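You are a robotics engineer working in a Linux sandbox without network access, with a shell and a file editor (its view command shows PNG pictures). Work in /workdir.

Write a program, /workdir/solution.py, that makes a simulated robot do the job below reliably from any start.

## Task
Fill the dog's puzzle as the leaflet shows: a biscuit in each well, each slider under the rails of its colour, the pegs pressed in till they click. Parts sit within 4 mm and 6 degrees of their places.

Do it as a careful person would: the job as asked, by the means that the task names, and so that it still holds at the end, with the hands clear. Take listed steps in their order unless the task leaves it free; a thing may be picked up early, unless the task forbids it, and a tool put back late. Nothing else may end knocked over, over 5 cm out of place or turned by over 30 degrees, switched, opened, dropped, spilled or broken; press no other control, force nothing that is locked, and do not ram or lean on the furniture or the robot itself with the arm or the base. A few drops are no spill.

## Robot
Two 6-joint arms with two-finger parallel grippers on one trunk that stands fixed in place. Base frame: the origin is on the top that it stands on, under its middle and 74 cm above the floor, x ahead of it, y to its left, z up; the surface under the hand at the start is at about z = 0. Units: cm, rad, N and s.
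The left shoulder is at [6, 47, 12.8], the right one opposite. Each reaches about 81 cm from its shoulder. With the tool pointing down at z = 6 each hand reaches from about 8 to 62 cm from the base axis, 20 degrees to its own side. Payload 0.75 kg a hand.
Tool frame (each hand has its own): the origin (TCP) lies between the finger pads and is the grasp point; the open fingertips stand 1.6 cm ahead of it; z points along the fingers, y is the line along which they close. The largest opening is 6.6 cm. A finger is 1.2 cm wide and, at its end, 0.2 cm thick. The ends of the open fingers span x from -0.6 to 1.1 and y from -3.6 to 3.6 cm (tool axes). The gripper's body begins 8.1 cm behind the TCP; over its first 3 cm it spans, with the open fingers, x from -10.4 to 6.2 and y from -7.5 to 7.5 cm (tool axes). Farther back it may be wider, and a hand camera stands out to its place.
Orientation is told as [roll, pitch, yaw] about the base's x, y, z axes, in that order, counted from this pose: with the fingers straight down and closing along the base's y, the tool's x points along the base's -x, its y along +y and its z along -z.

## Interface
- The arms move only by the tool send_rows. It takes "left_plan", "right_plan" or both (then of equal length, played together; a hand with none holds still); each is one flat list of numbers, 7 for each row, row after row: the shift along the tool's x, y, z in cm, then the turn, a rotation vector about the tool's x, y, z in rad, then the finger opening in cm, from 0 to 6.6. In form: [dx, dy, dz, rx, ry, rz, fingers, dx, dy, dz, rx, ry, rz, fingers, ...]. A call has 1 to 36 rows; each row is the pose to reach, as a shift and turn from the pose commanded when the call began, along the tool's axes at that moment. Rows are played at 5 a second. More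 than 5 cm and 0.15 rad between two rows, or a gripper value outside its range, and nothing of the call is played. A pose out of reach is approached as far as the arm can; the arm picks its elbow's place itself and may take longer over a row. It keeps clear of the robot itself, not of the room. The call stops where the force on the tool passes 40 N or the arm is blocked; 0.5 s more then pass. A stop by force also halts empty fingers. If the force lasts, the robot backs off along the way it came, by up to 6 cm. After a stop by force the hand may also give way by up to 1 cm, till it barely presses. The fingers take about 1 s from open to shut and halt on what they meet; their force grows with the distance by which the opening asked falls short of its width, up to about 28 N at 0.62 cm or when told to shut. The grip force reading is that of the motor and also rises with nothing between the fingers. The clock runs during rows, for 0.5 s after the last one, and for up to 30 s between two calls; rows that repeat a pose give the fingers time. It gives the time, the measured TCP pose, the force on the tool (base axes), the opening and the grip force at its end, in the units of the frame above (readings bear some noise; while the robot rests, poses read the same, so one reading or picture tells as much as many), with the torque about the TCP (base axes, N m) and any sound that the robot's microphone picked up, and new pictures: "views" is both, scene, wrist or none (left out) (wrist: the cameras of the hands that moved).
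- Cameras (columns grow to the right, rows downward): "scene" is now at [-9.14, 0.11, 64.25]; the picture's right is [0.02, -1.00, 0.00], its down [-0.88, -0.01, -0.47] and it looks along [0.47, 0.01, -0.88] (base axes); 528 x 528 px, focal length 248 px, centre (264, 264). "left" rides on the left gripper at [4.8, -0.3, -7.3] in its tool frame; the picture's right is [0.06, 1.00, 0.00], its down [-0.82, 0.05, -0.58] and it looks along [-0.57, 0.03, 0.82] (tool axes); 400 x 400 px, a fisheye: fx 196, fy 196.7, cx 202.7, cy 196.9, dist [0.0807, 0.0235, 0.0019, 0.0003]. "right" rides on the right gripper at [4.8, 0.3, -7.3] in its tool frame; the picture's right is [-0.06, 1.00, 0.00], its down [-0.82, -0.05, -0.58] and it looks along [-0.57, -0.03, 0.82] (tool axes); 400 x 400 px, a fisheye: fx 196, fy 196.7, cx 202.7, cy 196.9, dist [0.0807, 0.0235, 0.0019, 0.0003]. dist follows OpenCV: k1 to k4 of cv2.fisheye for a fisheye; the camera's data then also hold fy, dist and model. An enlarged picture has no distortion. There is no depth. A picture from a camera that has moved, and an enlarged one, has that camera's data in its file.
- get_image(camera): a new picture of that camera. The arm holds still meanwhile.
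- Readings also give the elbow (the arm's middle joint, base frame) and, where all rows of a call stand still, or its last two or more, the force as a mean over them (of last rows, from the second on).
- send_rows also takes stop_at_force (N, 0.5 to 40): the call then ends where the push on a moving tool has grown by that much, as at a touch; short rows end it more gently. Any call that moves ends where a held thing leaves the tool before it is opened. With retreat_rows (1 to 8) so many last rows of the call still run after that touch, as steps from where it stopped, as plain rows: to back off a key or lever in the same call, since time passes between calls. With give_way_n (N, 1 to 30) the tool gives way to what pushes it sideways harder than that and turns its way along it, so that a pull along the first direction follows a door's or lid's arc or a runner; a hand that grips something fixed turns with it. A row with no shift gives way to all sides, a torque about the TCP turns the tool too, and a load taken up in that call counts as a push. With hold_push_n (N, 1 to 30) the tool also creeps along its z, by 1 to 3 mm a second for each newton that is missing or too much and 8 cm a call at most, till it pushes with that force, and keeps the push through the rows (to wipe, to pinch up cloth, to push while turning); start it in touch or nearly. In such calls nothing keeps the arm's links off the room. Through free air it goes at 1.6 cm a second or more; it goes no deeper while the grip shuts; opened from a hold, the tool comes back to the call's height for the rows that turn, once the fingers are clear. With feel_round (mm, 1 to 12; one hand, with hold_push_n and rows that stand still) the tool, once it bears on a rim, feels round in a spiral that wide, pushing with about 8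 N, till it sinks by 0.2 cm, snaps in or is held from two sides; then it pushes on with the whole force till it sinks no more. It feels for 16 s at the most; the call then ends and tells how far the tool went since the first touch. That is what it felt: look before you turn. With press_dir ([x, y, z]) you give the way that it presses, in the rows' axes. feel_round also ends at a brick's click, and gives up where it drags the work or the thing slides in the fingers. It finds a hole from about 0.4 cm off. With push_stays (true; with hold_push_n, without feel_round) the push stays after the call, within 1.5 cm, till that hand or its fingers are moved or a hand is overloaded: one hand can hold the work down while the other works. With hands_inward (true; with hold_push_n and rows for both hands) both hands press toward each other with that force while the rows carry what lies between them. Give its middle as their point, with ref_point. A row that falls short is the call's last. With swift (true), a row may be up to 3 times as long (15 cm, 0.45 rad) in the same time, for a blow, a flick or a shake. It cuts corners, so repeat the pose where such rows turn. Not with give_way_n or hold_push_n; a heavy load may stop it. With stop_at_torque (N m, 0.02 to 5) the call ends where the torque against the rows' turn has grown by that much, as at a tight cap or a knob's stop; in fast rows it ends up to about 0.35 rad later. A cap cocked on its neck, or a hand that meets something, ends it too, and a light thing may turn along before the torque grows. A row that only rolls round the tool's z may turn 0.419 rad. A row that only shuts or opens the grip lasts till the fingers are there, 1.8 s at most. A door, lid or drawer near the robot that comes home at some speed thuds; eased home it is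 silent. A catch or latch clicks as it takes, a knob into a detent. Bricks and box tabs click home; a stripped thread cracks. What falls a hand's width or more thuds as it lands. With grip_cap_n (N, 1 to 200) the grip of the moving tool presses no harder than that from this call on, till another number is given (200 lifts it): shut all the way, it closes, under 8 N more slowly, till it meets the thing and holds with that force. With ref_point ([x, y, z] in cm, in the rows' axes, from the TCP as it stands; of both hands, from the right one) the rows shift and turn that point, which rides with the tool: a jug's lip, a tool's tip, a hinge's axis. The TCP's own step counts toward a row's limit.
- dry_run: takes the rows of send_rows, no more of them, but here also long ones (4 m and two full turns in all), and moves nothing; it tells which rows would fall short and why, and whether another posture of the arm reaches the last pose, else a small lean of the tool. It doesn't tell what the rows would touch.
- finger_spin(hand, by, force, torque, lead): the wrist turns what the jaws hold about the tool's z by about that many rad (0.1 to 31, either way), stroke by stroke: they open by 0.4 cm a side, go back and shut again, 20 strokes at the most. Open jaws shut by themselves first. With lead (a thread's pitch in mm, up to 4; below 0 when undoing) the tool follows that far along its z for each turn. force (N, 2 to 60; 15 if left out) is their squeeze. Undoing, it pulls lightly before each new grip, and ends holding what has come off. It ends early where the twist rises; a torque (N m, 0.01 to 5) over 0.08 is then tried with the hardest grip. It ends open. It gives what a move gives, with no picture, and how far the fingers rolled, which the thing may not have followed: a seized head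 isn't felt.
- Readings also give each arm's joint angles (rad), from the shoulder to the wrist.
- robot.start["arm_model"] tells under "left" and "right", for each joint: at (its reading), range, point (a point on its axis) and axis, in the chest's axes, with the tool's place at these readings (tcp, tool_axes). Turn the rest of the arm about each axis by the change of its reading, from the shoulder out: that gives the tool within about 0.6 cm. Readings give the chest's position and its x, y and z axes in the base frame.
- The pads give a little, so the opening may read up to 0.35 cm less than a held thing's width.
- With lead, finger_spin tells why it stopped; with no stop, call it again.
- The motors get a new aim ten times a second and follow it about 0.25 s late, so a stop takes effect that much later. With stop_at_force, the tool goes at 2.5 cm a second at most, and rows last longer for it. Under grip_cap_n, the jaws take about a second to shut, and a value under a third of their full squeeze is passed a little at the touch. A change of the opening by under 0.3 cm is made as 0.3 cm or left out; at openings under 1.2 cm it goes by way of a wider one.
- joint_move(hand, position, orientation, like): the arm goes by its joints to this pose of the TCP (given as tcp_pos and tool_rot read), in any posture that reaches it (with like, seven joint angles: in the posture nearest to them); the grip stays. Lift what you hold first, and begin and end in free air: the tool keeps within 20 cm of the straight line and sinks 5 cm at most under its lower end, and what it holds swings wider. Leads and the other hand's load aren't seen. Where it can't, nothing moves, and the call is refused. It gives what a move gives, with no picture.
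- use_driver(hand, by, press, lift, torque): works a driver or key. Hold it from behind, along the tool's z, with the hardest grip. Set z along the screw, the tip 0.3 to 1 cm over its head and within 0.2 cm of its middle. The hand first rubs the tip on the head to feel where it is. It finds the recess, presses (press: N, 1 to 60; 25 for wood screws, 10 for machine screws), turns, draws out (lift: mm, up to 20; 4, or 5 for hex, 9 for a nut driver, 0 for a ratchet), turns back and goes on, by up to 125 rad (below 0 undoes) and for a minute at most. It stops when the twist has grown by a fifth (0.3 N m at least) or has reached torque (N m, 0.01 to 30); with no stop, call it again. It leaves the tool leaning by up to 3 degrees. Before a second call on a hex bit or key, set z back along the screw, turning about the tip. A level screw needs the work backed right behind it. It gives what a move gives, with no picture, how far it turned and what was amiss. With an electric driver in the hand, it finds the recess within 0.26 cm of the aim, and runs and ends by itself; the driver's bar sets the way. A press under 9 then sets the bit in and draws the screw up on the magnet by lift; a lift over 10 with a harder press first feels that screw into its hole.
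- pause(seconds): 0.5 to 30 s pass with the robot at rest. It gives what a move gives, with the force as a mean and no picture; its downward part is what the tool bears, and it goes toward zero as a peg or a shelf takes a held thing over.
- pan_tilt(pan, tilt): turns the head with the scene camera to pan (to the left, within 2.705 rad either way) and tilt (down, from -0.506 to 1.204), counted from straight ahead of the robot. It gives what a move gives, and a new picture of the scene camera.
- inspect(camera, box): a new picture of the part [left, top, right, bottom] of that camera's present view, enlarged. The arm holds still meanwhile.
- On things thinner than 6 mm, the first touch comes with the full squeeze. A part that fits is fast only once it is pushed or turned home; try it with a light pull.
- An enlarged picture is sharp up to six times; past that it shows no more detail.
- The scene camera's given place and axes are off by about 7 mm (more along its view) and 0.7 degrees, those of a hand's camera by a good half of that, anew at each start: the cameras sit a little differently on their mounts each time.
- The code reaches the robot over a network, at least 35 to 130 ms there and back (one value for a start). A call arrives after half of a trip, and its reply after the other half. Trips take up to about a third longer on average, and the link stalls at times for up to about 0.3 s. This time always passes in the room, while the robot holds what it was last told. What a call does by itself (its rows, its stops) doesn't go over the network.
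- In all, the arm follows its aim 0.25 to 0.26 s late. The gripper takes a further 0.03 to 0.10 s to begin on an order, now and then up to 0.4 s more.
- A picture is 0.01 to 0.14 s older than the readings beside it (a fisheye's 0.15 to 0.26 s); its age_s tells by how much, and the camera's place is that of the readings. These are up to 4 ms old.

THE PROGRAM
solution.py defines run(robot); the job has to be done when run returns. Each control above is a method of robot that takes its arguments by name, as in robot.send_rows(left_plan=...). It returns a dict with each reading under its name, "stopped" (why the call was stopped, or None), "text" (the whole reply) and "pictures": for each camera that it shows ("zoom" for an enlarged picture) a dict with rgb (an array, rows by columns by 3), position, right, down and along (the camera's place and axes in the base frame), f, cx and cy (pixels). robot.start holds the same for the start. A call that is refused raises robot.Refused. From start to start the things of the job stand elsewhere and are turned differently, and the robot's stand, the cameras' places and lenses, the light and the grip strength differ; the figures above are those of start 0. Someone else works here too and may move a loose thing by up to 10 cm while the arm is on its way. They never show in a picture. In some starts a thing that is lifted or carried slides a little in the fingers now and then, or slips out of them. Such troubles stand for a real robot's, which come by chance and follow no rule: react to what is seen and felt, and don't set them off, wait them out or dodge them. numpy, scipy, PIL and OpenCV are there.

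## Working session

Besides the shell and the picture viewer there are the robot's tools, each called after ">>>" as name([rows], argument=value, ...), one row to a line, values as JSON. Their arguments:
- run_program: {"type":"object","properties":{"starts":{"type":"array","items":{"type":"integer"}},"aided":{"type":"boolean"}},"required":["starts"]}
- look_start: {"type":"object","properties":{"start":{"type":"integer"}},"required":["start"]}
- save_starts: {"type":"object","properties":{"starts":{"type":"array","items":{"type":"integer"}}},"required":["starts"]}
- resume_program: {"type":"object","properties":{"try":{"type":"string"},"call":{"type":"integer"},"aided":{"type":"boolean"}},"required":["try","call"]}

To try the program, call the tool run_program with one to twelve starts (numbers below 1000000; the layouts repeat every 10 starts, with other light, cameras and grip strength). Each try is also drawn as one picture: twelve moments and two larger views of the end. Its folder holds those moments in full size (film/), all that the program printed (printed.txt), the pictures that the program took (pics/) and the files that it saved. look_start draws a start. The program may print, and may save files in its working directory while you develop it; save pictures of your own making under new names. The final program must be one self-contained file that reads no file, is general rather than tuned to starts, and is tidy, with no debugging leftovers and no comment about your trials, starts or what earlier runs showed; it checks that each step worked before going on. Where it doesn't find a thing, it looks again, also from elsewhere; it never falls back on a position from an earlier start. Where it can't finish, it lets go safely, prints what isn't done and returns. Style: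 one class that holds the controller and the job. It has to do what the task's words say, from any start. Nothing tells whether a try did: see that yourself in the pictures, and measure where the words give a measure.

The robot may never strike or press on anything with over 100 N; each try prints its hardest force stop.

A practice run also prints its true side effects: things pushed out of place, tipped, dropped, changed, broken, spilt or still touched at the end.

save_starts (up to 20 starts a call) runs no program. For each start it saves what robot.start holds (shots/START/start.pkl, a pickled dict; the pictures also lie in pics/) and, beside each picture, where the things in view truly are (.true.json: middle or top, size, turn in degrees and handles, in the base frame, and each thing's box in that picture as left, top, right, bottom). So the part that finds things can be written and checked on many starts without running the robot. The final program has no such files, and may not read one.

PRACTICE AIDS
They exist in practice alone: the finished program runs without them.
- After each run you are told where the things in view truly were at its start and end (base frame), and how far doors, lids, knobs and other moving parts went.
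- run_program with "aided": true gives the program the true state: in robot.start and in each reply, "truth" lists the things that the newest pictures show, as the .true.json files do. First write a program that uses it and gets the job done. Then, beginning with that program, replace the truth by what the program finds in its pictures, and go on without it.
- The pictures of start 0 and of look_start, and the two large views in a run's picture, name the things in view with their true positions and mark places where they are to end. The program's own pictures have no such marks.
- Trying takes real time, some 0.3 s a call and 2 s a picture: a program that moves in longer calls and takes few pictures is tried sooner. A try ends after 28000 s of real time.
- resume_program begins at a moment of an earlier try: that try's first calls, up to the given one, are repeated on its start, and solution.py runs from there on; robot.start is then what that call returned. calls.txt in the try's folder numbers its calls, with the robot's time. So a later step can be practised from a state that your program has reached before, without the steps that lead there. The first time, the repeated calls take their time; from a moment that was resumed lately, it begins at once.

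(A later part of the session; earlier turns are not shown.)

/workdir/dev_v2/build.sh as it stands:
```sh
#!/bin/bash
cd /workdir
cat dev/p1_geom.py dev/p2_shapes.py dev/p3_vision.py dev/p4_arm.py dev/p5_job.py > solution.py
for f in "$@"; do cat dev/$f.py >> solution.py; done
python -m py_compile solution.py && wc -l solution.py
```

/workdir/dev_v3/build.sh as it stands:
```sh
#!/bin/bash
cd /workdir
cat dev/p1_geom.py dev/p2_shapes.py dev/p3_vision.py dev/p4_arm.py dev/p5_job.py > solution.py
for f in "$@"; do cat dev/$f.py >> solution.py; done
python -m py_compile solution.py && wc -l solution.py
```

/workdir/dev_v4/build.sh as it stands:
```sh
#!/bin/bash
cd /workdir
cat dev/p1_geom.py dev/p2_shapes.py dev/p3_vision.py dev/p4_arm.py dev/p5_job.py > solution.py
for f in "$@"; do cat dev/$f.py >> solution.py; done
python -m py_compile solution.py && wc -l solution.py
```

```bash
cd /workdir && sed -n 1220,1554p solution.py
```

```text
        arm.opening, place = 6.6, centre_of(part)
        again = self.misses_at(place) % 3
        self.misses.append(place)
        self.travel(arm, self.over(arm, place, 10 + 2 * again, (0, 0.5, -0.5)[again]))
        self.look(arm, part)
        if part.share < (0.6 if self.in_channel(part.pose, self.bay_for(part)) else 0.75):
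            picture, camera = self.view.picture, self.view.camera
            like = self.likeness(picture, camera, part.paint)
            pixel = project(picture, apply(inv(camera), place))
            spots = sorted(peaks(like, 31, 0.2), key=lambda spot: norm(spot - pixel))[:1]
            guesses = [best_match(picture, camera, like, spot, part.shape, attitudes, level)[1]
                       for spot in [pixel.round().astype(int), *spots] if norm(spot - pixel) < 45
                       for attitudes in ATTITUDES[part.kind] for level in (0.4, 2.0, 3.2)]
            self.measure(part, ([part.pose, *guesses], (0.6, 0.6, 0.6, 0.2, 0.2, 0.2)))
        if part.share < (0.5 if self.on_board(place) else 0.4):
            raise RuntimeError(f"the {part.kind} isn't where it was seen")

    # ------------------------------------------------------------ handling parts

    def heading(self, arm):
        """The yaw in which this hand works along the puzzle's channels."""
        return yaw_of(self.board.pose) - arm.sign * np.pi / 2

    def ways_to_take(self, arm, part, bay):
        """The hand's yaws, tilts and skews on a part, each with whether it leads direct to the bay, and its bother."""
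        if is_toppled(part) and part.kind != "biscuit":
            yaw = azimuth(part.pose[:3, 2])
            righting = [(yaw, tilt, 0, False, 2 * abs(tilt + 0.35)) for tilt in (-0.35, -0.25, -0.45)]
            carrying = product((yaw, yaw + np.pi), np.linspace(-0.6, 0.6, 7))
            return righting + [(yaw, tilt, 0, False, 3 + abs(tilt)) for yaw, tilt in carrying]
        farthest = self.seat(bay, ENTRY_Y if part.kind == "slider" else PLACES[part.kind][0], 0)[:3, 3]
        easy = self.easy_tilts(arm, farthest, self.heading(arm))
        headings, skews = azimuth(part.pose[:3, 0]) + np.array([0, np.pi]), (0, 0.2, -0.2, 0.4, -0.4, 0.6, -0.6)
        if part.kind == "peg":
            headings, skews = self.outward(arm, part.pose[:3, 3]) + np.array([0, 0.5, -0.5, 1, -1, 1.57]), [0]
        sliding = part.kind == "slider" and self.in_channel(part.pose, bay)
        ways = []
        for yaw, tilt, skew in product(headings, {*easy, *TILTS[[0, 4, 9]]}, skews):
            square = skew == 0 or part.kind == "biscuit"  # the fingers turn a biscuit square
            direct = square and tilt in easy and not is_toppled(part)
            bother = 2 * abs(skew) + (2 * abs(tilt - easy[0]) if direct else 2 + abs(tilt))
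            if direct or not sliding:
                ways.append((yaw, tilt, skew, direct, bother))
        return ways

    def plan_grasp(self, arm, part, bay):
        """The handiest grip that keeps clear of other things; its hold is the tool's pose in the part's frame."""
        grip = SimpleNamespace(**GRIPS[part.kind])
        again = self.misses_at(centre_of(part)) in (2, 4, 6)  # every other try takes it higher up
        if is_toppled(part) and part.kind == "slider":
            grip.height, grip.width = 0.3, 5.96 if abs(part.pose[2, 0]) < abs(part.pose[2, 1]) else 4.58
        elif part.kind == "slider" and again:
            grip.height += 0.45
        point = apply(part.pose, (0, 0, grip.height))
        if self.on_board(point) and point[2] < CHANNEL_FLOOR:  # in a well, where it may lie askew on the rim
            point[2] = max(point[2], WELL_FLOOR + 1.15) + 0.6 * again
        options = []
        for (yaw, tilt, skew, direct, bother), roll in product(self.ways_to_take(arm, part, bay), ROLLS):
            tool = hand_pose(point, yaw + skew, tilt) @ turn(x=roll) @ shift(*-np.array(grip.pad))
            bother += 0.3 * abs(wrap(yaw - self.outward(arm, point))) + 7 * abs(roll)
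            bother += 0.4 * sum(norm(gap(tool, tried) * [1, 1, 1, 7, 7, 7]) < 0.8 for tried in self.grasps)
            options.append((bother, tool, skew, direct))
        least = np.inf
        for bother, tool, skew, direct in sorted(options, key=lambda option: option[0]):
            if bother < least and self.at_ease(arm, tool) and self.at_ease(arm, shift(z=6) @ tool):
                openings = np.minimum(grip.width + np.array(grip.plays) + 3 * abs(skew), 6.6)
                hands = [thing(finger_shape(opening) + [HAND_BODY], tool) for opening in openings]
                rooms = np.array([self.room_for(hand, part) for hand in hands])
                costs = bother + np.array([0, 0.2]) + 8 * np.maximum(0.25 - rooms, 0)
                if costs.min() < least and self.clears_body(arm, tool):
                    least, grip.opening = costs.min(), openings[costs.argmin()]
                    grip.hold, grip.direct = inv(part.pose) @ tool, direct
        if least == np.inf:
            raise RuntimeError(f"the {arm.side} arm can't take the {part.kind} as it lies")
        return grip

    def pick(self, arm, part, grip):
        """Brings the fingers round a part, correcting by the camera, and shuts them."""
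        arm.opening, share = grip.opening, part.share
        self.grasps.append(part.pose @ grip.hold)
        self.travel(arm, shift(z=2) @ part.pose @ grip.hold)
        self.look(arm, part)
        grasp = part.pose @ grip.hold
        if part.share < max(0.4, 0.65 * share) or norm(gap(grasp, self.grasps[-1])[3:]) > 0.5:
            raise RuntimeError(f"the {part.kind} isn't where it was")
        self.settle(arm, shift(z=1.7) @ grasp, 0.18)
        self.move(arm, grasp, stride=0.8)
        self.settle(arm, grasp, 0.15)
        self.take(arm, part, grip)

    def take(self, arm, part, grip):
        """Shuts the fingers on a part between them, which squares and centres it."""
        for _ in range(3):  # a gentle grip shuts slowly
            self.grip(arm, 0.0, grip.force)
            if arm.width < grip.width + 0.1:
                break
        if not -0.5 < arm.width - grip.width < 0.3:
            raise RuntimeError(f"the fingers didn't get the {part.kind}")
        pose = inv(self.tool(arm)) @ part.pose
        pose = spun(part, pose, azimuth(pose[1, :2]) - np.pi / 2)
        across = pose[:3, np.abs(pose[1, :3]).argmax()]
        point = apply(pose, (0, 0, grip.height))
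        squaring = turn(*np.cross(across * np.sign(across[1]), (0, 1, 0)))
        arm.load, part.grip = part, grip
        part.pose = part.taken = shift(point[0], 0, point[2]) @ squaring @ shift(*-point) @ pose

    def lift(self, arm):
        """Lifts the load off its support; if the puzzle comes along, it is set back and let go."""
        start, caught = self.tool(arm), self.on_board(self.load_pose(arm)[:3, 3])
        self.move(arm, shift(z=1.6) @ start, stride=0.5, touching=True)
        if caught and self.tool(arm)[2, 3] < start[2, 3] + 0.95:
            self.move(arm, start, stride=0.5, touching=True)
            self.let_go(arm)
            raise RuntimeError("a part is caught in the puzzle")

    def load_pose(self, arm):
        return self.tool(arm) @ arm.load.pose

    def holding(self, arm, bay, y, z):
        """The tool's pose that has its load in a bay, this far from the middle and at this height."""
        return self.seat(bay, y, z, arm.sign) @ inv(arm.load.pose)

    def release(self, arm):
        part = arm.load
        part.pose, arm.load = self.load_pose(arm), None
        self.grip(arm, min(part.grip.width + part.grip.plays[1], 6.6))

    def let_go(self, arm):
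        """Opens the fingers a little and draws them back."""
        self.release(arm)
        self.move(arm, self.tool(arm) @ shift(z=-4.5), stride=0.8)

    def free_spot(self, arm, attitude):
        """The tool's pose in this attitude that sets the load down with room round it, on a tray or by the trunk."""
        def room(goal):
            items = thing(arm.load.shape, goal @ arm.load.pose), thing([HAND_BODY], goal)
            return min(2, *(self.room_for(item, arm.load) for item in items))

        spots = [(x, y, 0) for x, y in product((8, 4, 0), arm.sign * np.array([22, 17, 27]))
                 if not self.level_at((x + 5, y))]
        if arm.load.kind == "biscuit":  # it has nearly the table's colour, so a tray comes first
            spots[:0] = [(x, y, TRAY_TOP) for y, x in product(arm.sign * np.arange(14, 36, 2), range(10, 30, 2))
                         if all(self.level_at((x + dx, y + dy)) == TRAY_TOP for dx, dy in product((-3, 3), (-2, 2)))]
        goals = sorted((shift(*spot) @ attitude for spot in spots), key=room, reverse=True)
        easy = (goal for goal in goals if self.at_ease(arm, shift(z=8) @ goal) and self.clears_body(arm, goal))
        return next(easy, goals[0])

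    def put_down(self, arm):
        """Sets the load on a free spot of the table, upright or so nearly that it falls upright."""
        part = arm.load
        tool = self.raised(arm, self.tool(arm))
        self.travel(arm, self.over(arm, tool[:3, 3], tool[2, 3] + 3))
        self.look(arm)
        up = part.pose[:3, 2]
        lean = np.arctan2(-up[0], -up[2])
        if part.kind == "peg" and not -0.6 < lean < 1.35:  # it is laid down instead, to be taken anew
            lean -= np.copysign(PEG_LEAN, lean)
        attitude = hand_pose((0, 0, 0), -0.3 * arm.sign, np.clip(lean, -0.4, 1.2 if part.kind == "peg" else 0.85))
        if abs(up[1]) > 0.7:
            attitude = turn(y=-0.75) @ hand_pose((0, 0, 0), -arm.sign * np.pi / 2)
        attitude = shift(z=-foot_of(part.shape, attitude @ part.pose)) @ attitude
        goal = self.free_spot(arm, attitude)
        self.travel(arm, shift(z=2) @ goal)
        self.look(arm)
        self.settle(arm, shift(z=1) @ goal, 0.5)
        self.move(arm, shift(z=-0.2) @ goal, stride=0.4, touching=True)
        self.let_go(arm)

    def line_up(self, arm, bay, y, z):
        """Carries the load to this height over its place, and corrects till the camera shows it there."""
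        for aside in (0, 2, -2):  # against some backgrounds the load doesn't show
            self.travel(arm, self.raised(arm, shift(x=aside) @ self.holding(arm, bay, y, z)))
            if self.look(arm) and arm.load.share > 0.4:
                break
        else:
            raise RuntimeError(f"the {arm.load.kind} or the puzzle isn't where it should be")
        for _ in range(5):
            goal = self.holding(arm, bay, y, z)
            miss = gap(goal @ arm.load.pose, self.load_pose(arm))
            if norm(miss[:2]) < 0.25 and abs(miss[2]) < 0.4 and norm(miss[3:]) < 0.06:
                break
            self.move(arm, goal, stride=0.8)
            self.settle(arm, goal, 0.15)
            if not self.look(arm):
                raise RuntimeError("the puzzle isn't where it was")
        self.settle(arm, self.holding(arm, bay, y, z), 0.08)

    def lower(self, arm, bay, y, heights):
        """Lines the load up at the first height and lowers it in steps; each makes up for the last one's miss."""
        self.line_up(arm, bay, y, heights[0])
        for z in heights[1:]:
            self.move(arm, self.holding(arm, bay, y, z), stride=0.4)

    def insert(self, arm, bay, y, rim):
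        """Lowers the load into the opening in a rim of this height, feeling round if it bears on that rim."""
        for _ in range(3):
            self.lower(arm, bay, y, rim + np.array([1.7, 1.0, 0.35]))
            self.move(arm, self.holding(arm, bay, y, rim - 0.55), stride=0.3, touching=True)
            if self.load_pose(arm)[2, 3] > rim - 0.35:
                self.press(arm, 6)
            if self.load_pose(arm)[2, 3] > rim - 0.35:
                self.send(arm, [arm.aim] * 3, hold_push_n=8, feel_round=4, press_dir=(-arm.aim[2, :3]).tolist())
            if self.load_pose(arm)[2, 3] < rim - 0.35:
                return
            self.lift(arm)
        raise RuntimeError(f"the {arm.load.kind} doesn't go in")

    # ------------------------------------------------------------ the job

    def place_biscuit(self, arm, bay):
        """Lowers the biscuit till it all but rests on the well's floor."""
        self.lift(arm)
        self.lower(arm, bay, WELL_Y, WELL_FLOOR + np.array([4.0, 3.1, 2.2, 1.3, 0.5]))

    def place_slider(self, arm, bay):
        """Lays the slider into the channel, unless it lies there already, and slides it under the rails to the stop."""
        def distance():
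            return bay.end * (inv(self.board.pose) @ self.load_pose(arm))[1, 3]

        part = arm.load
        if not self.in_channel(self.load_pose(arm), bay):
            self.lift(arm)
            self.insert(arm, bay, ENTRY_Y, RIDGE_TOP)
        self.press(arm, 0)
        self.release(arm)  # so that it comes to lie flat
        self.check(arm, part)
        if not self.in_channel(part.pose, bay):
            raise RuntimeError("the slider doesn't lie in its channel")
        self.take(arm, part, SimpleNamespace(**{**GRIPS["slider"], "force": 10, "firm": False}))
        steady = self.tool(arm)
        for y in (8.5, 6.0, WELL_Y - 0.4):
            start, before = arm.read[:3, 3], distance()
            if y < before - 0.5 or y < WELL_Y:
                place = self.seat(bay, y, CHANNEL_FLOOR - 0.12)[:3, 3]
                self.move(arm, shift(*(place - (steady @ part.pose)[:3, 3])) @ steady, stride=0.5, touching=True)
                if y > WELL_Y and not (self.look(arm) and norm(arm.read[:3, 3] - start) < before - distance() + 0.5):
                    raise RuntimeError("the slider jams")

    def place_peg(self, arm, bay):
        """Sets the peg into its hole, unless it stands there already, and presses ever harder till it clicks."""
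        self.sounds = []
        offset = (inv(self.seat(bay, HOLE_Y, CHANNEL_FLOOR)) @ self.load_pose(arm))[:3, 3]
        if not (norm(offset[:2]) < 0.5 and offset[2] < -0.4):
            self.lift(arm)
            self.insert(arm, bay, HOLE_Y, CHANNEL_FLOOR)
        for force in (8, 14, 19, 24, 28, 32, 36, 40, 44):
            self.press(arm, force)
            bay.clicked |= any("snap" in sound or "click" in sound for sound in self.sounds)
            if bay.clicked or norm(self.reply[arm.side + "_wrist_force"]) > FULL_FORCE:
                break
        bay.presses += 1
        bay.clicked |= bay.presses > 1  # a peg that twice stands the full force is home
        self.press(arm, 0)

    def advance(self, kind):
        """Takes the nearest loose part of this kind to its bay, by way of the table if it needs another grip."""
        if not self.loose(kind):
            self.search(kind)
        part = min(self.loose(kind), key=lambda part: norm(centre_of(part) - self.board.pose[:3, 3]))
        arm = self.arms[0 if centre_of(part)[1] > 0 else 1]
        self.ready(arm)
        for _ in range(3):
            self.locate(arm, part)
            bay = self.bay_for(part)
            if self.is_home(part, bay):
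                part.bay, part.sure = bay, True
                return
            grip = self.plan_grasp(arm, part, bay)
            self.pick(arm, part, grip)
            self.misses.pop()
            if grip.direct:
                return self.place(arm, part, bay)
            self.lift(arm)
            self.put_down(arm)
        raise RuntimeError(f"the {kind} can't be taken the right way round")

    def place(self, arm, part, bay):
        """Puts the load into its bay, draws the hand back and checks how it sits."""
        {"biscuit": self.place_biscuit, "slider": self.place_slider, "peg": self.place_peg}[part.kind](arm, bay)
        self.let_go(arm)
        if part.kind == "biscuit":
            part.pose = self.seat(bay, *PLACES[part.kind])
        self.check(arm, part)
        if not self.is_home(part, bay):
            raise RuntimeError(f"the {part.kind} doesn't sit right")
        for other in self.parts:  # it covers or locks what went into the bay before it
            other.sure |= other.bay is bay
        part.bay = bay

    def free_hands(self):
        """Lets go of any load: where it is if it rests there, else on a free spot of the table."""
        for arm in self.arms:
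            if arm.load and self.lowest(arm, self.tool(arm)) > RIDGE_TOP:
                self.put_down(arm)
            elif arm.load:
                self.let_go(arm)
            elif arm.opening == 0:
                self.grip(arm, min(arm.width + 0.5, 6.6))

    def work(self):
        """Looks the table over, and does the first of the leaflet's steps that isn't done. Tells if there was one."""
        self.free_hands()
        self.survey()
        for kind in PLACES:
            if self.open_bays(kind):
                while self.open_bays(kind):
                    self.advance(kind)
                return True
        return False

    def run(self):
        troubles = (RuntimeError, LookupError, ValueError, cv2.error, self.robot.Refused)
        searches = 0
        for _ in range(ROUNDS):
            try:
                if not self.work():
                    print("The puzzle is filled.")
                    return
            except troubles as trouble:
                print("Trouble:", trouble)
                searches += isinstance(trouble, LookupError)
                if searches == 3 or self.stops == 4:
                    break
        undone = [f"{len(self.open_bays(kind))} of the {kind}s" for kind in PLACES if self.open_bays(kind)]
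        print("Not done:", ", ".join(undone) or "the last check")
        try:
            self.free_hands()
            for arm in self.arms:
                self.park(arm)
        except troubles as trouble:
            print("The hands aren't clear:", trouble)


def run(robot):
    PuzzleFiller(robot).run()
```

```bash
cd /workdir && cat dev/devrun.py | head -120; cat dev/sum.sh; cat dev/story.sh; cat dev/relook.py; cat dev/xdrop.py
```

```text
import pickle, traceback, time, os, sys
np.set_printoptions(precision=2, suppress=True, linewidth=220)
LOG = open('log.txt', 'w', buffering=1)
_print = print
QUIET = True
def say(*a): _print(*a, file=LOG)
def print(*a):
    say("PRINT", *a)
    if not (QUIET and a[0] == "Trouble:"): _print(*a)
    e = sys.exc_info()[1]
    if e is not None and type(e) is not RuntimeError and 'reach' not in str(e): say(traceback.format_exc())
_fit = fit; LAST = {}
def fit(picture, camera, camera_slack, things, slacks, riders=(), *a, **k):
    found = _fit(picture, camera, camera_slack, things, slacks, riders, *a, **k)
    if np.any(camera_slack): LAST['look'] = picture, found, list(things), list(riders)
    return found
class Spy:
    def __init__(s, robot): s.r = robot; s.start = robot.start; s.Refused = robot.Refused; s.n = 0; s.truth = robot.start.get('truth'); s.t = 0; s.calls = []; s.pics = 0
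    def __getattr__(s, name):
        def call(**k):
            r = getattr(s.r, name)(**k); s.n += 1; s.t = r.get('t', s.t); s.pics += len(r.get('pictures') or {})
            if r.get('pictures') and r.get('truth'): s.truth = r['truth']
            extra = {a: b for a, b in r.items() if not a.startswith(('left', 'right', 'chest', 'head', 'stopped in')) and a not in ('t', 'text', 'pictures', 'truth', 'taken') and b}
            if extra and name != 'dry_run': say(f'  #{s.n} t={s.t} {name}', extra)
            s.calls.append((name, k, {a: b for a, b in r.items() if a not in ('pictures', 'truth')}))
            return r
        return call
class Dev(PuzzleFiller):
    k = 0
    def F(s, arm): return np.array(s.reply.get(arm.side + "_mean force", s.reply[arm.side + "_wrist_force"]))
    def rel(s, pose):
        p = inv(s.board.pose) @ pose
        return f'{p[:3,3]} yaw {np.degrees(wrap(yaw_of(p)-np.pi/2,np.pi)):.1f} lean {np.degrees(p[:2,2]).round(1)}' + ('' if p[2, 2] > .7 else f' TOPPLED {p[:3,2]}')
    def true_rel(s, part, pose):
        T = s.robot.truth or []
        bd = [t for t in T if 'dog' in t['name']]
        if bd: s.tb = flat(*bd[0]['centre'][:2], 0, wrap(np.radians(bd[0]['yaw'] + 90), np.pi))
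        c = [t for t in T if part.kind in t['name'] and 'board' not in t['name']]
        if not c or not hasattr(s, 'tb'): return ''
        want = apply(inv(s.board.pose), apply(pose, middle_of(part.shape)))
        t = min(c, key=lambda t: norm(apply(inv(s.tb), t['centre']) - want)); p = apply(inv(s.tb), t['centre'])
        return f" | est-true {want-p} z {t['foot_top_z']} tyaw {np.degrees(wrap(np.radians(t['yaw'])-yaw_of(s.tb)-np.pi/2,np.pi)):.0f} tilt {t['tilt']}"
    def photo(s, arm):
        s.raw = super().photo(arm); return s.raw
    def state(s, **more): return pickle.dumps(dict({k: v for k, v in vars(s).items() if k in 'arms board parts bays scene_camera trays sockets leaflets misses wall stops grasps sounds'.split()}, **more))
    def draw(s, items, camera, riders, name):
        picture = s.view.picture
        rim = outline(picture, camera, items, riding(camera, riders[:1]))
        im = cv2.resize((255 * (picture['colours'].clip(0, 255) / 255.) ** .7).astype('uint8'), None, fx=1.5, fy=1.5, interpolation=cv2.INTER_CUBIC)
        if len(rim.pixel):
            e, pl = find_edges(picture, rim, 2.5)
            for (u, v), ok in zip(rim.pixel, pl > .25): cv2.circle(im, (int(((u + .5) * 1.5 - .5) * 16), int(((v + .5) * 1.5 - .5) * 16)), 10, (0, 255, 0) if ok else (255, 0, 255), -1, cv2.LINE_AA, 4)
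        cv2.imwrite(name, im[..., ::-1])
    def look(s, arm, target=None, **kw):
        before = s.tool(arm); state = s.state(arm=arm, target=target)
        out = super().look(arm, target, **kw); s.k += 1
        picture, found, near, riders = s.last_look = LAST['look']; g = gap(s.tool(arm), before)
        msg = f'look {s.k} #{s.robot.n} {arm.side} corr {g[:3]} {np.degrees(g[3:]).round(1)} all {found.share@found.expected/max(1,found.expected.sum()):.2f}/{found.expected.sum():.0f} brd {found.share[0]:.2f}'
        items = [s.bare_board()] + near[1:] if target and target.kind == 'biscuit' else list(near)
        if arm.load:
            w = s.tool(arm) @ arm.load.pose; p = arm.load.pose; items.append(thing(arm.load.shape, w))
            msg += f' | load {arm.load.share:.2f} w={arm.width} hand {p[:3,3]} {np.degrees(np.arctan2(-p[0,2],-p[2,2])):.1f} at {s.rel(w)}' + s.true_rel(arm.load, w)
        if target: msg += f' | {target.kind} {target.share:.2f} at {s.rel(target.pose)}' + s.true_rel(target, target.pose); items.append(target)
        say(msg); s.draw(items, s.view.camera, riders, f'look{s.k:03d}.jpg')
        with open(f'look{s.k:03d}.pkl', 'wb') as f: pickle.dump(dict(raw=s.raw, state=state, truth=s.robot.truth), f)
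        return out
    def measure(s, part, likely, *a):
        out = super().measure(part, likely, *a)
        if out and not hasattr(part, 'grip') or out and all(arm.load is not part for arm in s.arms): say('  UNLIKELY', part.kind)
        if len(likely[0]) > 3:
            say(f'  identify {part.kind} {part.share:.2f} at {s.rel(part.pose)}' + s.true_rel(part, part.pose)); s.draw([part], s.view.camera, s.view.blinds, f'look{s.k:03d}b.jpg')
        return out
    def overview(s, *a):
        p = super().overview(*a); s.k += 1; cv2.imwrite(f'view{s.k:03d}.jpg', p['rgb'][..., ::-1])
        with open(f'view{s.k:03d}.pkl', 'wb') as f: pickle.dump(dict(raw={a: b for a, b in p.items() if a not in ('maps', 'colours', 'glossy')}, state=s.state(), truth=s.robot.truth), f)
        return p
    def survey(s, *a):
        super().survey(*a); say(f'survey {s.k} #{s.robot.n} board', s.board.pose[:2, 3], round(np.degrees(yaw_of(s.board.pose)), 1), 'wall', s.wall, 'seated', sum(bool(p.bay) for p in s.parts), ' | '.join(f"{p.kind[0]}{p.paint if p.paint<4 else ''} {apply(inv(s.board.pose),p.pose[:3,3]).round(1)}{'' if p.pose[2,2]>.9 else ' lying'}" for p in s.parts if not p.bay))
    def settle(s, arm, goal, tolerance):
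        n = s.robot.n; m = super().settle(arm, goal, tolerance)
        if s.robot.n > n: say(f'  settle {s.robot.n-n} left {m[:3]} {np.degrees(m[3:]).round(1)}')
        return m
    def move(s, arm, *goals, **kw):
        super().move(arm, *goals, **kw); m = gap(s.tool(arm), goals[-1])
        say(f'  move #{s.robot.n} {arm.side[0]} {"T" if kw.get("touching") else ""} to {apply(inv(s.board.pose), goals[-1][:3,3]) if s.board else ""} off {m[:3]} {np.degrees(m[3:]).round(1)} F {s.F(arm).round(0)} lag {(s.lag(arm)*1000).round(0)}' + (f' load {apply(inv(s.board.pose), s.load_pose(arm)[:3,3])} w {arm.width}' if arm.load else ''))
    def grip(s, arm, *a):
        super().grip(arm, *a); say(f'  grip {np.round(a,2)} -> {arm.width} {s.reply[arm.side+"_gripper_force"]}')
    def press(s, arm, force, *a):
        out = super().press(arm, force, *a); say(f'  press {force} -> {s.rel(s.tool(arm) @ (arm.load.pose if arm.load else np.eye(4)))} F {s.F(arm).round(1)} w {arm.width}'); return out
    def plan_grasp(s, arm, part, bay):
        g = super().plan_grasp(arm, part, bay); t = part.pose @ g.hold
        say(f'== pick {part.kind} t={s.robot.t} #{s.robot.n} {"direct" if g.direct else "INDIRECT"} z-axis {t[:3,2]} y-axis {t[:3,1]} open {g.opening:.2f} room {s.room_for(thing(finger_shape(g.opening) + [HAND_BODY], t), part):.2f}'); return g
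    def shows(s, picture, camera, part):
        ok = super().shows(picture, camera, part)
        if part.bay and not ok: say('  NOT SHOWN', part.kind, s.rel(part.pose))
        if ok and not part.bay: say('  FALLEN in well', s.rel(part.pose))
        return ok
    def command(s, arm, pose):
        b = arm.read; t = s.robot.t; super().command(arm, pose); say(f'  command #{s.robot.n} moved {gap(arm.read, b)[:3]} in {s.robot.t-t:.1f}s F {s.F(arm).round(0)}')
    def measure_load(s, part):
        t = part.taken; super().measure_load(part)
        if part.taken is not t: say('  LOOSE FIT', gap(part.taken, t)[:3], np.degrees(gap(part.taken, t)[3:]).round(1))
    def put_down(s, arm): say('== put down'); super().put_down(arm)
def run(robot):
    spy = Spy(robot); t0 = time.time()
    try: Dev(spy).run()
    except Exception: say(traceback.format_exc()); _print(traceback.format_exc()[-300:])
    say('elbow max y', max([0] + [r['left_elbow'][1] for n, k, r in spy.calls if 'left_elbow' in r]))
    say('end', spy.n, 'calls', spy.pics, 'pictures', spy.t, 's; real', round(time.time() - t0), 'cpu', round(time.process_time()))
    pickle.dump(spy.calls, open('calls.pkl', 'wb'))
#!/bin/bash
# short digest of runs
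for d in "$@"; do echo "### $d"; grep -E "^(PRINT|end|elbow|Traceback|[A-Za-z]*Error)|NOT SHOWN|FALLEN|LOOSE|UNLIKELY|INDIRECT|held up|thud|identify|== put|== DROP" $d/log.txt | cut -c1-${W:-200} | uniq | head -${N:-25}; echo "snaps $(grep -c snap $d/log.txt) $(grep -m1 -o 'wall [0-9.]*' $d/log.txt)"; done
#!/bin/bash
# one-line story of runs
for r in "$@"; do echo "## $r"; grep -E "^PRINT|== DROP|== put|== pick" runs/$r/log.txt | sed -E 's/PRINT Trouble: (the )?//; s/== DROP.*/D/; s/== pick (\w+) .*(direct|INDIRECT).*/P\2/; s/Pdirect/p/; s/PINDIRECT/I/; s/== put down/put/; s/\w+ slipped out of the fingers/slip/' | cut -c1-60 | tr '\n' ';' | sed 's/D;slip/DROP/g'; echo; done
exec(open('dev/load.py').read())
import io,os,builtins
src=open('dev/devrun.py').read().replace("open('log.txt', 'w', buffering=1)","sys.stdout"); exec(src); print=builtins.print
def restore(f):
    d=pickle.load(open(f,'rb')); st=pickle.loads(d['state']); n=f.split('start')[1].split('/')[0]
    s=Dev.__new__(Dev); vars(s).update(st); s.robot=NS(n=0,t=0,truth=d['truth'],get_image=lambda camera:{'pictures':{camera:d['raw']}})
    s.leaflets=getattr(s,'leaflets',[])
    for b in s.bays: b.clicked=getattr(b,'clicked',False); b.presses=0
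    for a in getattr(s,"arms",[]):
        if a.load and hasattr(a.load,'grip'): a.load.grip.firm=getattr(a.load.grip,'firm',True)
    return s,st,d
def relook(f):
    s,st,d=restore(f); s.k=int(f[-7:-4])-1; cwd=os.getcwd(); os.makedirs('/tmp/re',exist_ok=True); os.chdir('/tmp/re')
    try: s.look(st['arm'],st['target'])
    finally: os.chdir(cwd)
    return s
if __name__=='__main__':
    for k in sys.argv[2:]: relook(f'runs/{sys.argv[1]}/look{int(k):03d}.pkl')


class Dropper(Dev):
    def open_bays(s, kind): return super().open_bays(kind) if kind in DROPS else []
    def place(s, arm, part, bay):
        n = s.count[part.kind] = s.count.get(part.kind, -1) + 1
        s.armed = n in s.when[part.kind]
        try: super().place(arm, part, bay)
        finally: s.armed = False
    def travel(s, arm, goal):
        s.fire = bool(getattr(s, 'armed', False) and arm.load); s.armed = False
        try: super().travel(arm, goal)
        finally: s.fire = False
    def send(s, arm, poses, **o):
        if getattr(s, 'fire', False):
            s.fire = False; k = s.rng.integers(1, len(poses) + 1)
            super().send(arm, poses[:k]); load, arm.load = arm.load, None
            arm.opening = min(6.6, arm.width + .8); super().send(arm, [arm.aim] * 2); arm.opening = 0; arm.load = load
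            say(f'== DROP {load.kind} #{s.robot.n} at', apply(inv(s.board.pose), s.load_pose(arm)[:3, 3]))
            poses = poses[k - 1:] + [poses[-1]] * 4
        return super().send(arm, poses, **o)
def run(robot):
    spy = Spy(robot); t0 = time.time(); s = Dropper(spy)
    s.rng = np.random.default_rng(int(abs(robot.start['pictures']['scene']['position'][0]) * 1e4) + SEED); s.count = {}
    s.when = {k: set(s.rng.choice(n + 3, n, replace=False)) for k, n in DROPS.items()}
    try: s.run()
    except Exception: say(traceback.format_exc()); _print(traceback.format_exc()[-300:])
    say('end', spy.n, 'calls', spy.pics, 'pictures', spy.t, 's; real', round(time.time() - t0), 'cpu', round(time.process_time()))
    pickle.dump(spy.calls, open('calls.pkl', 'wb'))
SEED = 5
DROPS = dict(biscuit=1, slider=1, peg=2)
```

```bash
cd /workdir && python dev/relook.py 031_start5163 21 26 43 58 2>&1 | cut -c1-330; python dev/relook.py 031_start52343 21 25 2>&1 | cut -c1-330;  python dev/relook.py 031_start6174 55 2>&1 | cut -c1-330; python dev/relook.py 031_start763459 50 2>&1 | cut -c1-330; dev/build.sh devrun
```

```text
look 21 #0 right corr [-0.1   0.02  0.07] [-0.1 -0.5  0. ] all 0.75/293 brd 0.75 | load 0.38 w=1.11 hand [-0.02  0.    2.05] -20.0 at [-4.1  -3.58  7.03] yaw -0.3 lean [-0.2  0.2] | est-true [-0.08 -0.12 -0.03] z [7.0, 8.3] tyaw 0 tilt 1
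look 26 #0 right corr [0. 0. 0.] [0. 0. 0.] all 0.66/11 brd 0.66 | biscuit 0.26 at [-17.21 -20.83  -0.  ] yaw -75.6 lean [0. 0.] | est-true [ 0.03 -0.01 -0.06] z [0.0, 1.3] tyaw -76 tilt 0
look 43 #0 right corr [0. 0. 0.] [0. 0. 0.] all 0.65/11 brd 0.65 | biscuit 0.21 at [-17.22 -20.55  -0.  ] yaw 88.0 lean [0. 0.] | est-true [ 0.02  0.26 -0.06] z [0.0, 1.3] tyaw -76 tilt 0
look 58 #0 right corr [0. 0. 0.] [0. 0. 0.] all 0.59/11 brd 0.59 | biscuit 0.10 at [-17.3  -20.61  -0.  ] yaw -89.2 lean [0. 0.] | est-true [-0.07  0.2  -0.06] z [0.0, 1.3] tyaw -76 tilt 0
look 21 #0 right corr [-0.1   0.04  0.09] [-0.2 -0.5 -0. ] all 0.81/310 brd 0.81 | load 0.63 w=1.1 hand [-0.13  0.    2.31] -20.1 at [-4.15 -3.71  6.21] yaw 0.3 lean [-0.2  0.9] | est-true [-0.12 -0.04 -0.15] z [6.3, 7.7] tyaw 0 tilt 0
look 25 #0 right corr [-0.01 -0.01 -0.01] [ 0.  0. -0.] all 0.74/57 brd 0.74 | biscuit 0.64 at [-14.98 -26.5   -0.17] yaw -74.6 lean [-0. -0.] | est-true [ 0.05 -0.11 -0.23] z [0.0, 1.3] tyaw -75 tilt 0
look 55 #0 left corr [-0.03 -0.   -0.01] [-0.2 -0.   0. ] all 0.69/261 brd 0.70 | load 0.55 w=2.07 hand [1.14 0.   2.51] 24.7 at [ 4.03 -9.82  4.8 ] yaw -1.1 lean [-1.   0.2] | est-true [-0.05  0.02  0.1 ] z [4.6, 7.8] tyaw -1 tilt 1
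look 50 #0 left corr [ 0.05 -0.3   0.  ] [-0.   0.1 -0.2] all 0.75/313 brd 0.73 | slider 0.40 at [ 3.88 -3.36  2.41] yaw -1.1 lean [0.1 0.1] | est-true [-0.04  0.21  0.01] z [2.4, 5.4] tyaw 0 tilt 0
1666 solution.py
```

>>> run_program(starts=[5163,52343,6174,4152,763459,10218], aided=true)

```text
start 5163: the program ran to its end; ended at 603 s after 459 calls; force stops 0; side effects: none; picture: runs/032_start5163/film.png
truly, at the start (base frame, cm): dog puzzle board middle [15.8, -1.0, 1.7], turned -88.0 degrees; bone biscuit middle [15.6, -20.2, 1.6], turned 5.0 degrees; red slider middle [15.0, 21.9, 2.4], turned -90.0 degrees; bone biscuit middle [15.6, -25.1, 1.6], turned -5.0 degrees; yellow slider middle [15.0, 31.5, 2.4], turned -90.0 degrees; bone biscuit middle [15.6, -30.0, 1.6], turned 5.0 degrees; blue slider middle [24.0, 21.9, 2.4], turned -90.0 degrees; bone biscuit middle [15.7, -34.9, 1.6], turned -5.0 degrees; green slider middle [24.0, 31.5, 2.4], turned -90.0 degrees; locking peg middle [23.4, -23.4, 3.5], turned -90.0 degrees; locking peg middle [23.4, -31.4, 3.5], turned -90.0 degrees; locking peg middle [29.9, -23.4, 3.5], turned -90.0 degrees; locking peg middle [29.9, -31.4, 3.5], turned -90.0 degrees; leaflet middle [45.2, -37.5, 13.3], turned -90.0 degrees; biscuit board middle [22.4, -27.4, 1.1], turned -90.0 degrees; slider board middle [19.5, 26.7, 0.5], turned -90.0 degrees
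truly, at the end (base frame, cm): dog puzzle board middle [15.7, -0.5, 1.7], turned -89.0 degrees; red slider middle [19.6, 3.2, 3.9], turned -89.0 degrees; yellow slider middle [19.8, -4.0, 3.9], turned 91.0 degrees; blue slider middle [11.7, 3.0, 3.9], turned -89.0 degrees; green slider middle [11.8, -4.2, 3.9], turned -89.0 degrees; locking peg middle [19.5, 7.4, 3.3], turned -52.0 degrees; locking peg middle [19.9, -8.0, 3.3], turned -39.0 degrees; locking peg middle [11.5, 7.2, 3.3], turned -72.0 degrees; locking peg middle [11.9, -8.3, 3.3], turned -89.0 degrees; leaflet middle [45.2, -37.5, 13.3], turned -90.0 degrees; biscuit board middle [22.4, -27.5, 1.1], turned -90.0 degrees; slider board middle [19.5, 26.7, 0.5], turned -90.0 degrees
The puzzle is filled.

start 52343: the program ran to its end; ended at 531 s after 441 calls; force stops 0; side effects: none; picture: runs/032_start52343/film.png
truly, at the start (base frame, cm): dog puzzle board middle [15.8, -1.0, 1.7], turned -88.0 degrees; bone biscuit middle [15.6, -20.2, 1.6], turned 5.0 degrees; red slider middle [15.0, 21.9, 2.4], turned -90.0 degrees; bone biscuit middle [15.6, -25.1, 1.6], turned -5.0 degrees; yellow slider middle [15.0, 31.5, 2.4], turned -90.0 degrees; bone biscuit middle [15.6, -30.0, 1.6], turned 5.0 degrees; blue slider middle [24.0, 21.9, 2.4], turned -90.0 degrees; bone biscuit middle [15.7, -34.9, 1.6], turned -5.0 degrees; green slider middle [24.0, 31.5, 2.4], turned -90.0 degrees; locking peg middle [23.4, -23.4, 3.5], turned -90.0 degrees; locking peg middle [23.4, -31.4, 3.5], turned -90.0 degrees; locking peg middle [29.9, -23.4, 3.5], turned -90.0 degrees; locking peg middle [29.9, -31.4, 3.5], turned -90.0 degrees; leaflet middle [45.2, -37.5, 13.3], turned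 -90.0 degrees; biscuit board middle [22.4, -27.4, 1.1], turned -90.0 degrees; slider board middle [19.5, 26.7, 0.5], turned -90.0 degrees
truly, at the end (base frame, cm): dog puzzle board middle [15.8, -0.6, 1.7], turned -88.0 degrees; red slider middle [19.7, 3.2, 3.9], turned -88.0 degrees; yellow slider middle [19.9, -4.1, 3.9], turned 92.0 degrees; blue slider middle [11.7, 2.9, 3.9], turned -88.0 degrees; green slider middle [12.0, -4.3, 3.9], turned -88.0 degrees; locking peg middle [19.6, 7.3, 3.3], turned -50.0 degrees; locking peg middle [20.0, -8.1, 3.4], turned -38.0 degrees; locking peg middle [11.6, 7.0, 3.3], turned -71.0 degrees; locking peg middle [12.1, -8.4, 3.3], turned -88.0 degrees; leaflet middle [45.2, -37.5, 13.3], turned -90.0 degrees; biscuit board middle [22.4, -27.5, 1.1], turned -90.0 degrees; slider board middle [19.5, 26.7, 0.5], turned -90.0 degrees
The puzzle is filled.

start 6174: the program ran to its end; ended at 570 s after 398 calls; force stops 0; side effects: none; picture: runs/032_start6174/film.png
truly, at the start (base frame, cm): dog puzzle board middle [25.3, -0.1, 1.7], turned -95.0 degrees; bone biscuit middle [21.3, -20.1, 1.6], turned -1.0 degrees; red slider middle [20.0, 21.9, 2.4], turned -90.0 degrees; bone biscuit middle [20.7, -25.0, 1.6], turned -11.0 degrees; yellow slider middle [20.0, 31.5, 2.4], turned -90.0 degrees; bone biscuit middle [20.2, -29.9, 1.6], turned -1.0 degrees; blue slider middle [29.0, 21.9, 2.4], turned -90.0 degrees; bone biscuit middle [19.7, -34.7, 1.6], turned -11.0 degrees; green slider middle [29.0, 31.5, 2.4], turned -90.0 degrees; locking peg middle [28.7, -24.2, 3.5], turned -96.0 degrees; locking peg middle [27.8, -32.2, 3.5], turned -96.0 degrees; locking peg middle [35.1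, -24.9, 3.5], turned -96.0 degrees; locking peg middle [34.3, -32.9, 3.5], turned -96.0 degrees; leaflet middle [52.9, -39.1, 13.3], turned -97.0 degrees; biscuit board middle [27.2, -28.1, 1.1], turned -96.0 degrees; slider board middle [24.5, 26.7, 0.5], turned -90.0 degrees
truly, at the end (base frame, cm): dog puzzle board middle [25.2, 0.5, 1.7], turned -95.0 degrees; red slider middle [29.5, 3.7, 3.9], turned -95.0 degrees; yellow slider middle [28.8, -3.4, 3.9], turned -95.0 degrees; blue slider middle [21.6, 4.4, 3.9], turned -95.0 degrees; green slider middle [21.0, -2.8, 3.9], turned -95.0 degrees; locking peg middle [29.8, 7.8, 3.3], turned -56.0 degrees; locking peg middle [28.5, -7.6, 3.3], turned -41.0 degrees; locking peg middle [21.8, 8.5, 3.3], turned -47.0 degrees; locking peg middle [20.6, -6.9, 3.3], turned -37.0 degrees; biscuit board middle [27.0, -28.3, 1.1], turned -96.0 degrees; leaflet middle [52.9, -39.1, 13.3], turned -97.0 degrees; slider board middle [24.5, 26.7, 0.5], turned -90.0 degrees
The puzzle is filled.

start 4152: the program ran to its end; ended at 564 s after 392 calls; force stops 0; side effects: none; picture: runs/032_start4152/film.png
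truly, at the start (base frame, cm): dog puzzle board middle [25.5, 0.5, 1.7], turned -96.0 degrees; bone biscuit middle [20.1, -19.9, 1.6], turned -2.0 degrees; red slider middle [20.0, 21.9, 2.4], turned -90.0 degrees; bone biscuit middle [19.5, -24.7, 1.6], turned -12.0 degrees; yellow slider middle [20.0, 31.5, 2.4], turned -90.0 degrees; bone biscuit middle [19.0, -29.6, 1.6], turned -2.0 degrees; blue slider middle [29.0, 21.9, 2.4], turned -90.0 degrees; bone biscuit middle [18.4, -34.5, 1.6], turned -12.0 degrees; green slider middle [29.0, 31.5, 2.4], turned -90.0 degrees; locking peg middle [27.5, -24.0, 3.5], turned -97.0 degrees; locking peg middle [26.5, -32.0, 3.5], turned -97.0 degrees; locking peg middle [33.9, -24.8, 3.5], turned -97.0 degrees; locking peg middle [33.0, -32.7, 3.5], turned -97.0 degrees; biscuit board middle [26.0, -27.9, 1.1], turned -97.0 degrees; leaflet middle [52.8, -39.2, 13.3], turned -88.0 degrees; slider board middle [24.5, 26.7, 0.5], turned -90.0 degrees
truly, at the end (base frame, cm): dog puzzle board middle [25.4, 1.0, 1.7], turned -96.0 degrees; red slider middle [29.8, 4.1, 3.9], turned -96.0 degrees; yellow slider middle [28.9, -3.0, 3.9], turned -96.0 degrees; blue slider middle [21.8, 5.0, 3.9], turned -96.0 degrees; green slider middle [21.0, -2.2, 3.9], turned -96.0 degrees; locking peg middle [30.2, 8.2, 3.3], turned -61.0 degrees; locking peg middle [28.5, -7.1, 3.3], turned -48.0 degrees; locking peg middle [22.2, 9.1, 3.3], turned -50.0 degrees; locking peg middle [20.6, -6.3, 3.3], turned -40.0 degrees; biscuit board middle [26.0, -27.9, 1.1], turned -97.0 degrees; leaflet middle [52.8, -39.2, 13.3], turned -88.0 degrees; slider board middle [24.5, 26.7, 0.5], turned -90.0 degrees
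The puzzle is filled.

start 763459: the program ran to its end; ended at 538 s after 386 calls; force stops 0; side effects: none; picture: runs/032_start763459/film.png
truly, at the start (base frame, cm): dog puzzle board middle [22.7, -5.4, 1.7], turned -94.0 degrees; bone biscuit middle [19.9, -24.9, 1.6], turned 5.0 degrees; red slider middle [20.0, 16.9, 2.4], turned -90.0 degrees; bone biscuit middle [19.9, -29.8, 1.6], turned -5.0 degrees; yellow slider middle [20.0, 26.5, 2.4], turned -90.0 degrees; bone biscuit middle [19.9, -34.7, 1.6], turned 5.0 degrees; blue slider middle [29.0, 16.9, 2.4], turned -90.0 degrees; bone biscuit middle [19.9, -39.6, 1.6], turned -5.0 degrees; green slider middle [29.0, 26.5, 2.4], turned -90.0 degrees; locking peg middle [27.7, -28.2, 3.5], turned -90.0 degrees; locking peg middle [27.7, -36.2, 3.5], turned -90.0 degrees; locking peg middle [34.2, -28.2, 3.5], turned -90.0 degrees; locking peg middle [34.2, -36.2, 3.5], turned -90.0 degrees; leaflet middle [53.4, -42.6, 13.3], turned -93.0 degrees; biscuit board middle [26.7, -32.2, 1.1], turned -90.0 degrees; slider board middle [24.5, 21.7, 0.5], turned -90.0 degrees
truly, at the end (base frame, cm): dog puzzle board middle [22.6, -5.0, 1.7], turned -95.0 degrees; red slider middle [26.8, -1.7, 3.9], turned -94.0 degrees; yellow slider middle [26.3, -8.9, 3.9], turned -94.0 degrees; blue slider middle [19.0, -1.1, 3.9], turned -95.0 degrees; green slider middle [18.4, -8.3, 3.9], turned -95.0 degrees; locking peg middle [27.2, 2.3, 3.3], turned -46.0 degrees; locking peg middle [26.0, -13.1, 3.3], turned -34.0 degrees; locking peg middle [19.2, 2.9, 3.3], turned -39.0 degrees; locking peg middle [18.0, -12.4, 3.3], turned -19.0 degrees; biscuit board middle [26.7, -32.2,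 1.1], turned -90.0 degrees; leaflet middle [53.4, -42.6, 13.3], turned -93.0 degrees; slider board middle [24.5, 21.7, 0.5], turned -90.0 degrees
The puzzle is filled.

start 10218: the program ran to its end; ended at 562 s after 379 calls; force stops 0; side effects: none; picture: runs/032_start10218/film.png
truly, at the start (base frame, cm): dog puzzle board middle [21.5, 0.3, 1.7], turned -96.0 degrees; bone biscuit middle [18.5, -20.5, 1.6], turned 8.0 degrees; red slider middle [19.1, 22.9, 2.4], turned -94.0 degrees; bone biscuit middle [18.7, -25.4, 1.6], turned -2.0 degrees; yellow slider middle [19.8, 32.4, 2.4], turned -94.0 degrees; bone biscuit middle [18.9, -30.3, 1.6], turned 8.0 degrees; blue slider middle [28.1, 22.2, 2.4], turned -94.0 degrees; bone biscuit middle [19.1, -35.2, 1.6], turned -2.0 degrees; green slider middle [28.8, 31.8, 2.4], turned -94.0 degrees; locking peg middle [26.4, -23.4, 3.5], turned -87.0 degrees; locking peg middle [26.8, -31.4, 3.5], turned -87.0 degrees; locking peg middle [32.9, -23.2, 3.5], turned -87.0 degrees; locking peg middle [33.3, -31.1, 3.5], turned -87.0 degrees; leaflet middle [51.8, -37.9, 13.3], turned -84.0 degrees; biscuit board middle [25.6, -27.5, 1.1], turned -87.0 degrees; slider board middle [23.9, 27.3, 0.5], turned -94.0 degrees
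truly, at the end (base frame, cm): dog puzzle board middle [21.4, 0.5, 1.7], turned -95.0 degrees; red slider middle [25.7, 3.8, 3.9], turned -95.0 degrees; yellow slider middle [25.1, -3.4, 3.9], turned -95.0 degrees; blue slider middle [17.8, 4.4, 3.9], turned -95.0 degrees; bone biscuit middle [17.2, -2.7, 1.4], turned 85.0 degrees; green slider middle [17.2, -2.7, 3.9], turned -95.0 degrees; locking peg middle [26.1, 7.9, 3.3], turned -50.0 degrees; locking peg middle [24.8, -7.5, 3.3], turned -38.0 degrees; locking peg middle [18.1, 8.6, 3.3], turned -42.0 degrees; locking peg middle [16.9, -6.9, 3.3], turned -38.0 degrees; leaflet middle [51.8, -37.9, 13.3], turned -84.0 degrees; biscuit board middle [25.6, -27.5, 1.1], turned -87.0 degrees; slider board middle [23.9, 27.3, 0.5], turned -94.0 degrees
The puzzle is filled.
```

```bash
cd /workdir && dev/sum.sh runs/032_start*
```

```text
### runs/032_start10218
PRINT Trouble: the slider jams
PRINT The puzzle is filled.
elbow max y 51.9
end 379 calls 97 pictures 561.6 s; real 677 cpu 35
snaps 4 wall 60.5
### runs/032_start4152
  UNLIKELY slider
PRINT The puzzle is filled.
elbow max y 51.33
end 392 calls 91 pictures 563.1 s; real 661 cpu 31
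snaps 4 wall 61.25
### runs/032_start5163
PRINT Trouble: the biscuit or the puzzle isn't where it should be
== put down
  identify biscuit 0.42 at [-12.98 -20.99  -0.34] yaw -74.4 lean [0.2 0.5] | est-true [-0.2  0.2 -0.4] z [0.0, 1.3] tyaw -75 tilt 0
  UNLIKELY slider
PRINT The puzzle is filled.
elbow max y 55.31
end 459 calls 101 pictures 602.1 s; real 709 cpu 40
snaps 4 wall 61.75
### runs/032_start52343
PRINT The puzzle is filled.
elbow max y 55.29
end 441 calls 90 pictures 530.6 s; real 654 cpu 33
snaps 4 wall 61.25
### runs/032_start6174
PRINT The puzzle is filled.
elbow max y 51.8
end 398 calls 92 pictures 569.4 s; real 666 cpu 31
snaps 4 wall 61.0
### runs/032_start763459
  UNLIKELY slider
PRINT The puzzle is filled.
elbow max y 49.21
end 386 calls 90 pictures 537.4 s; real 656 cpu 31
snaps 4 wall 57.25
```

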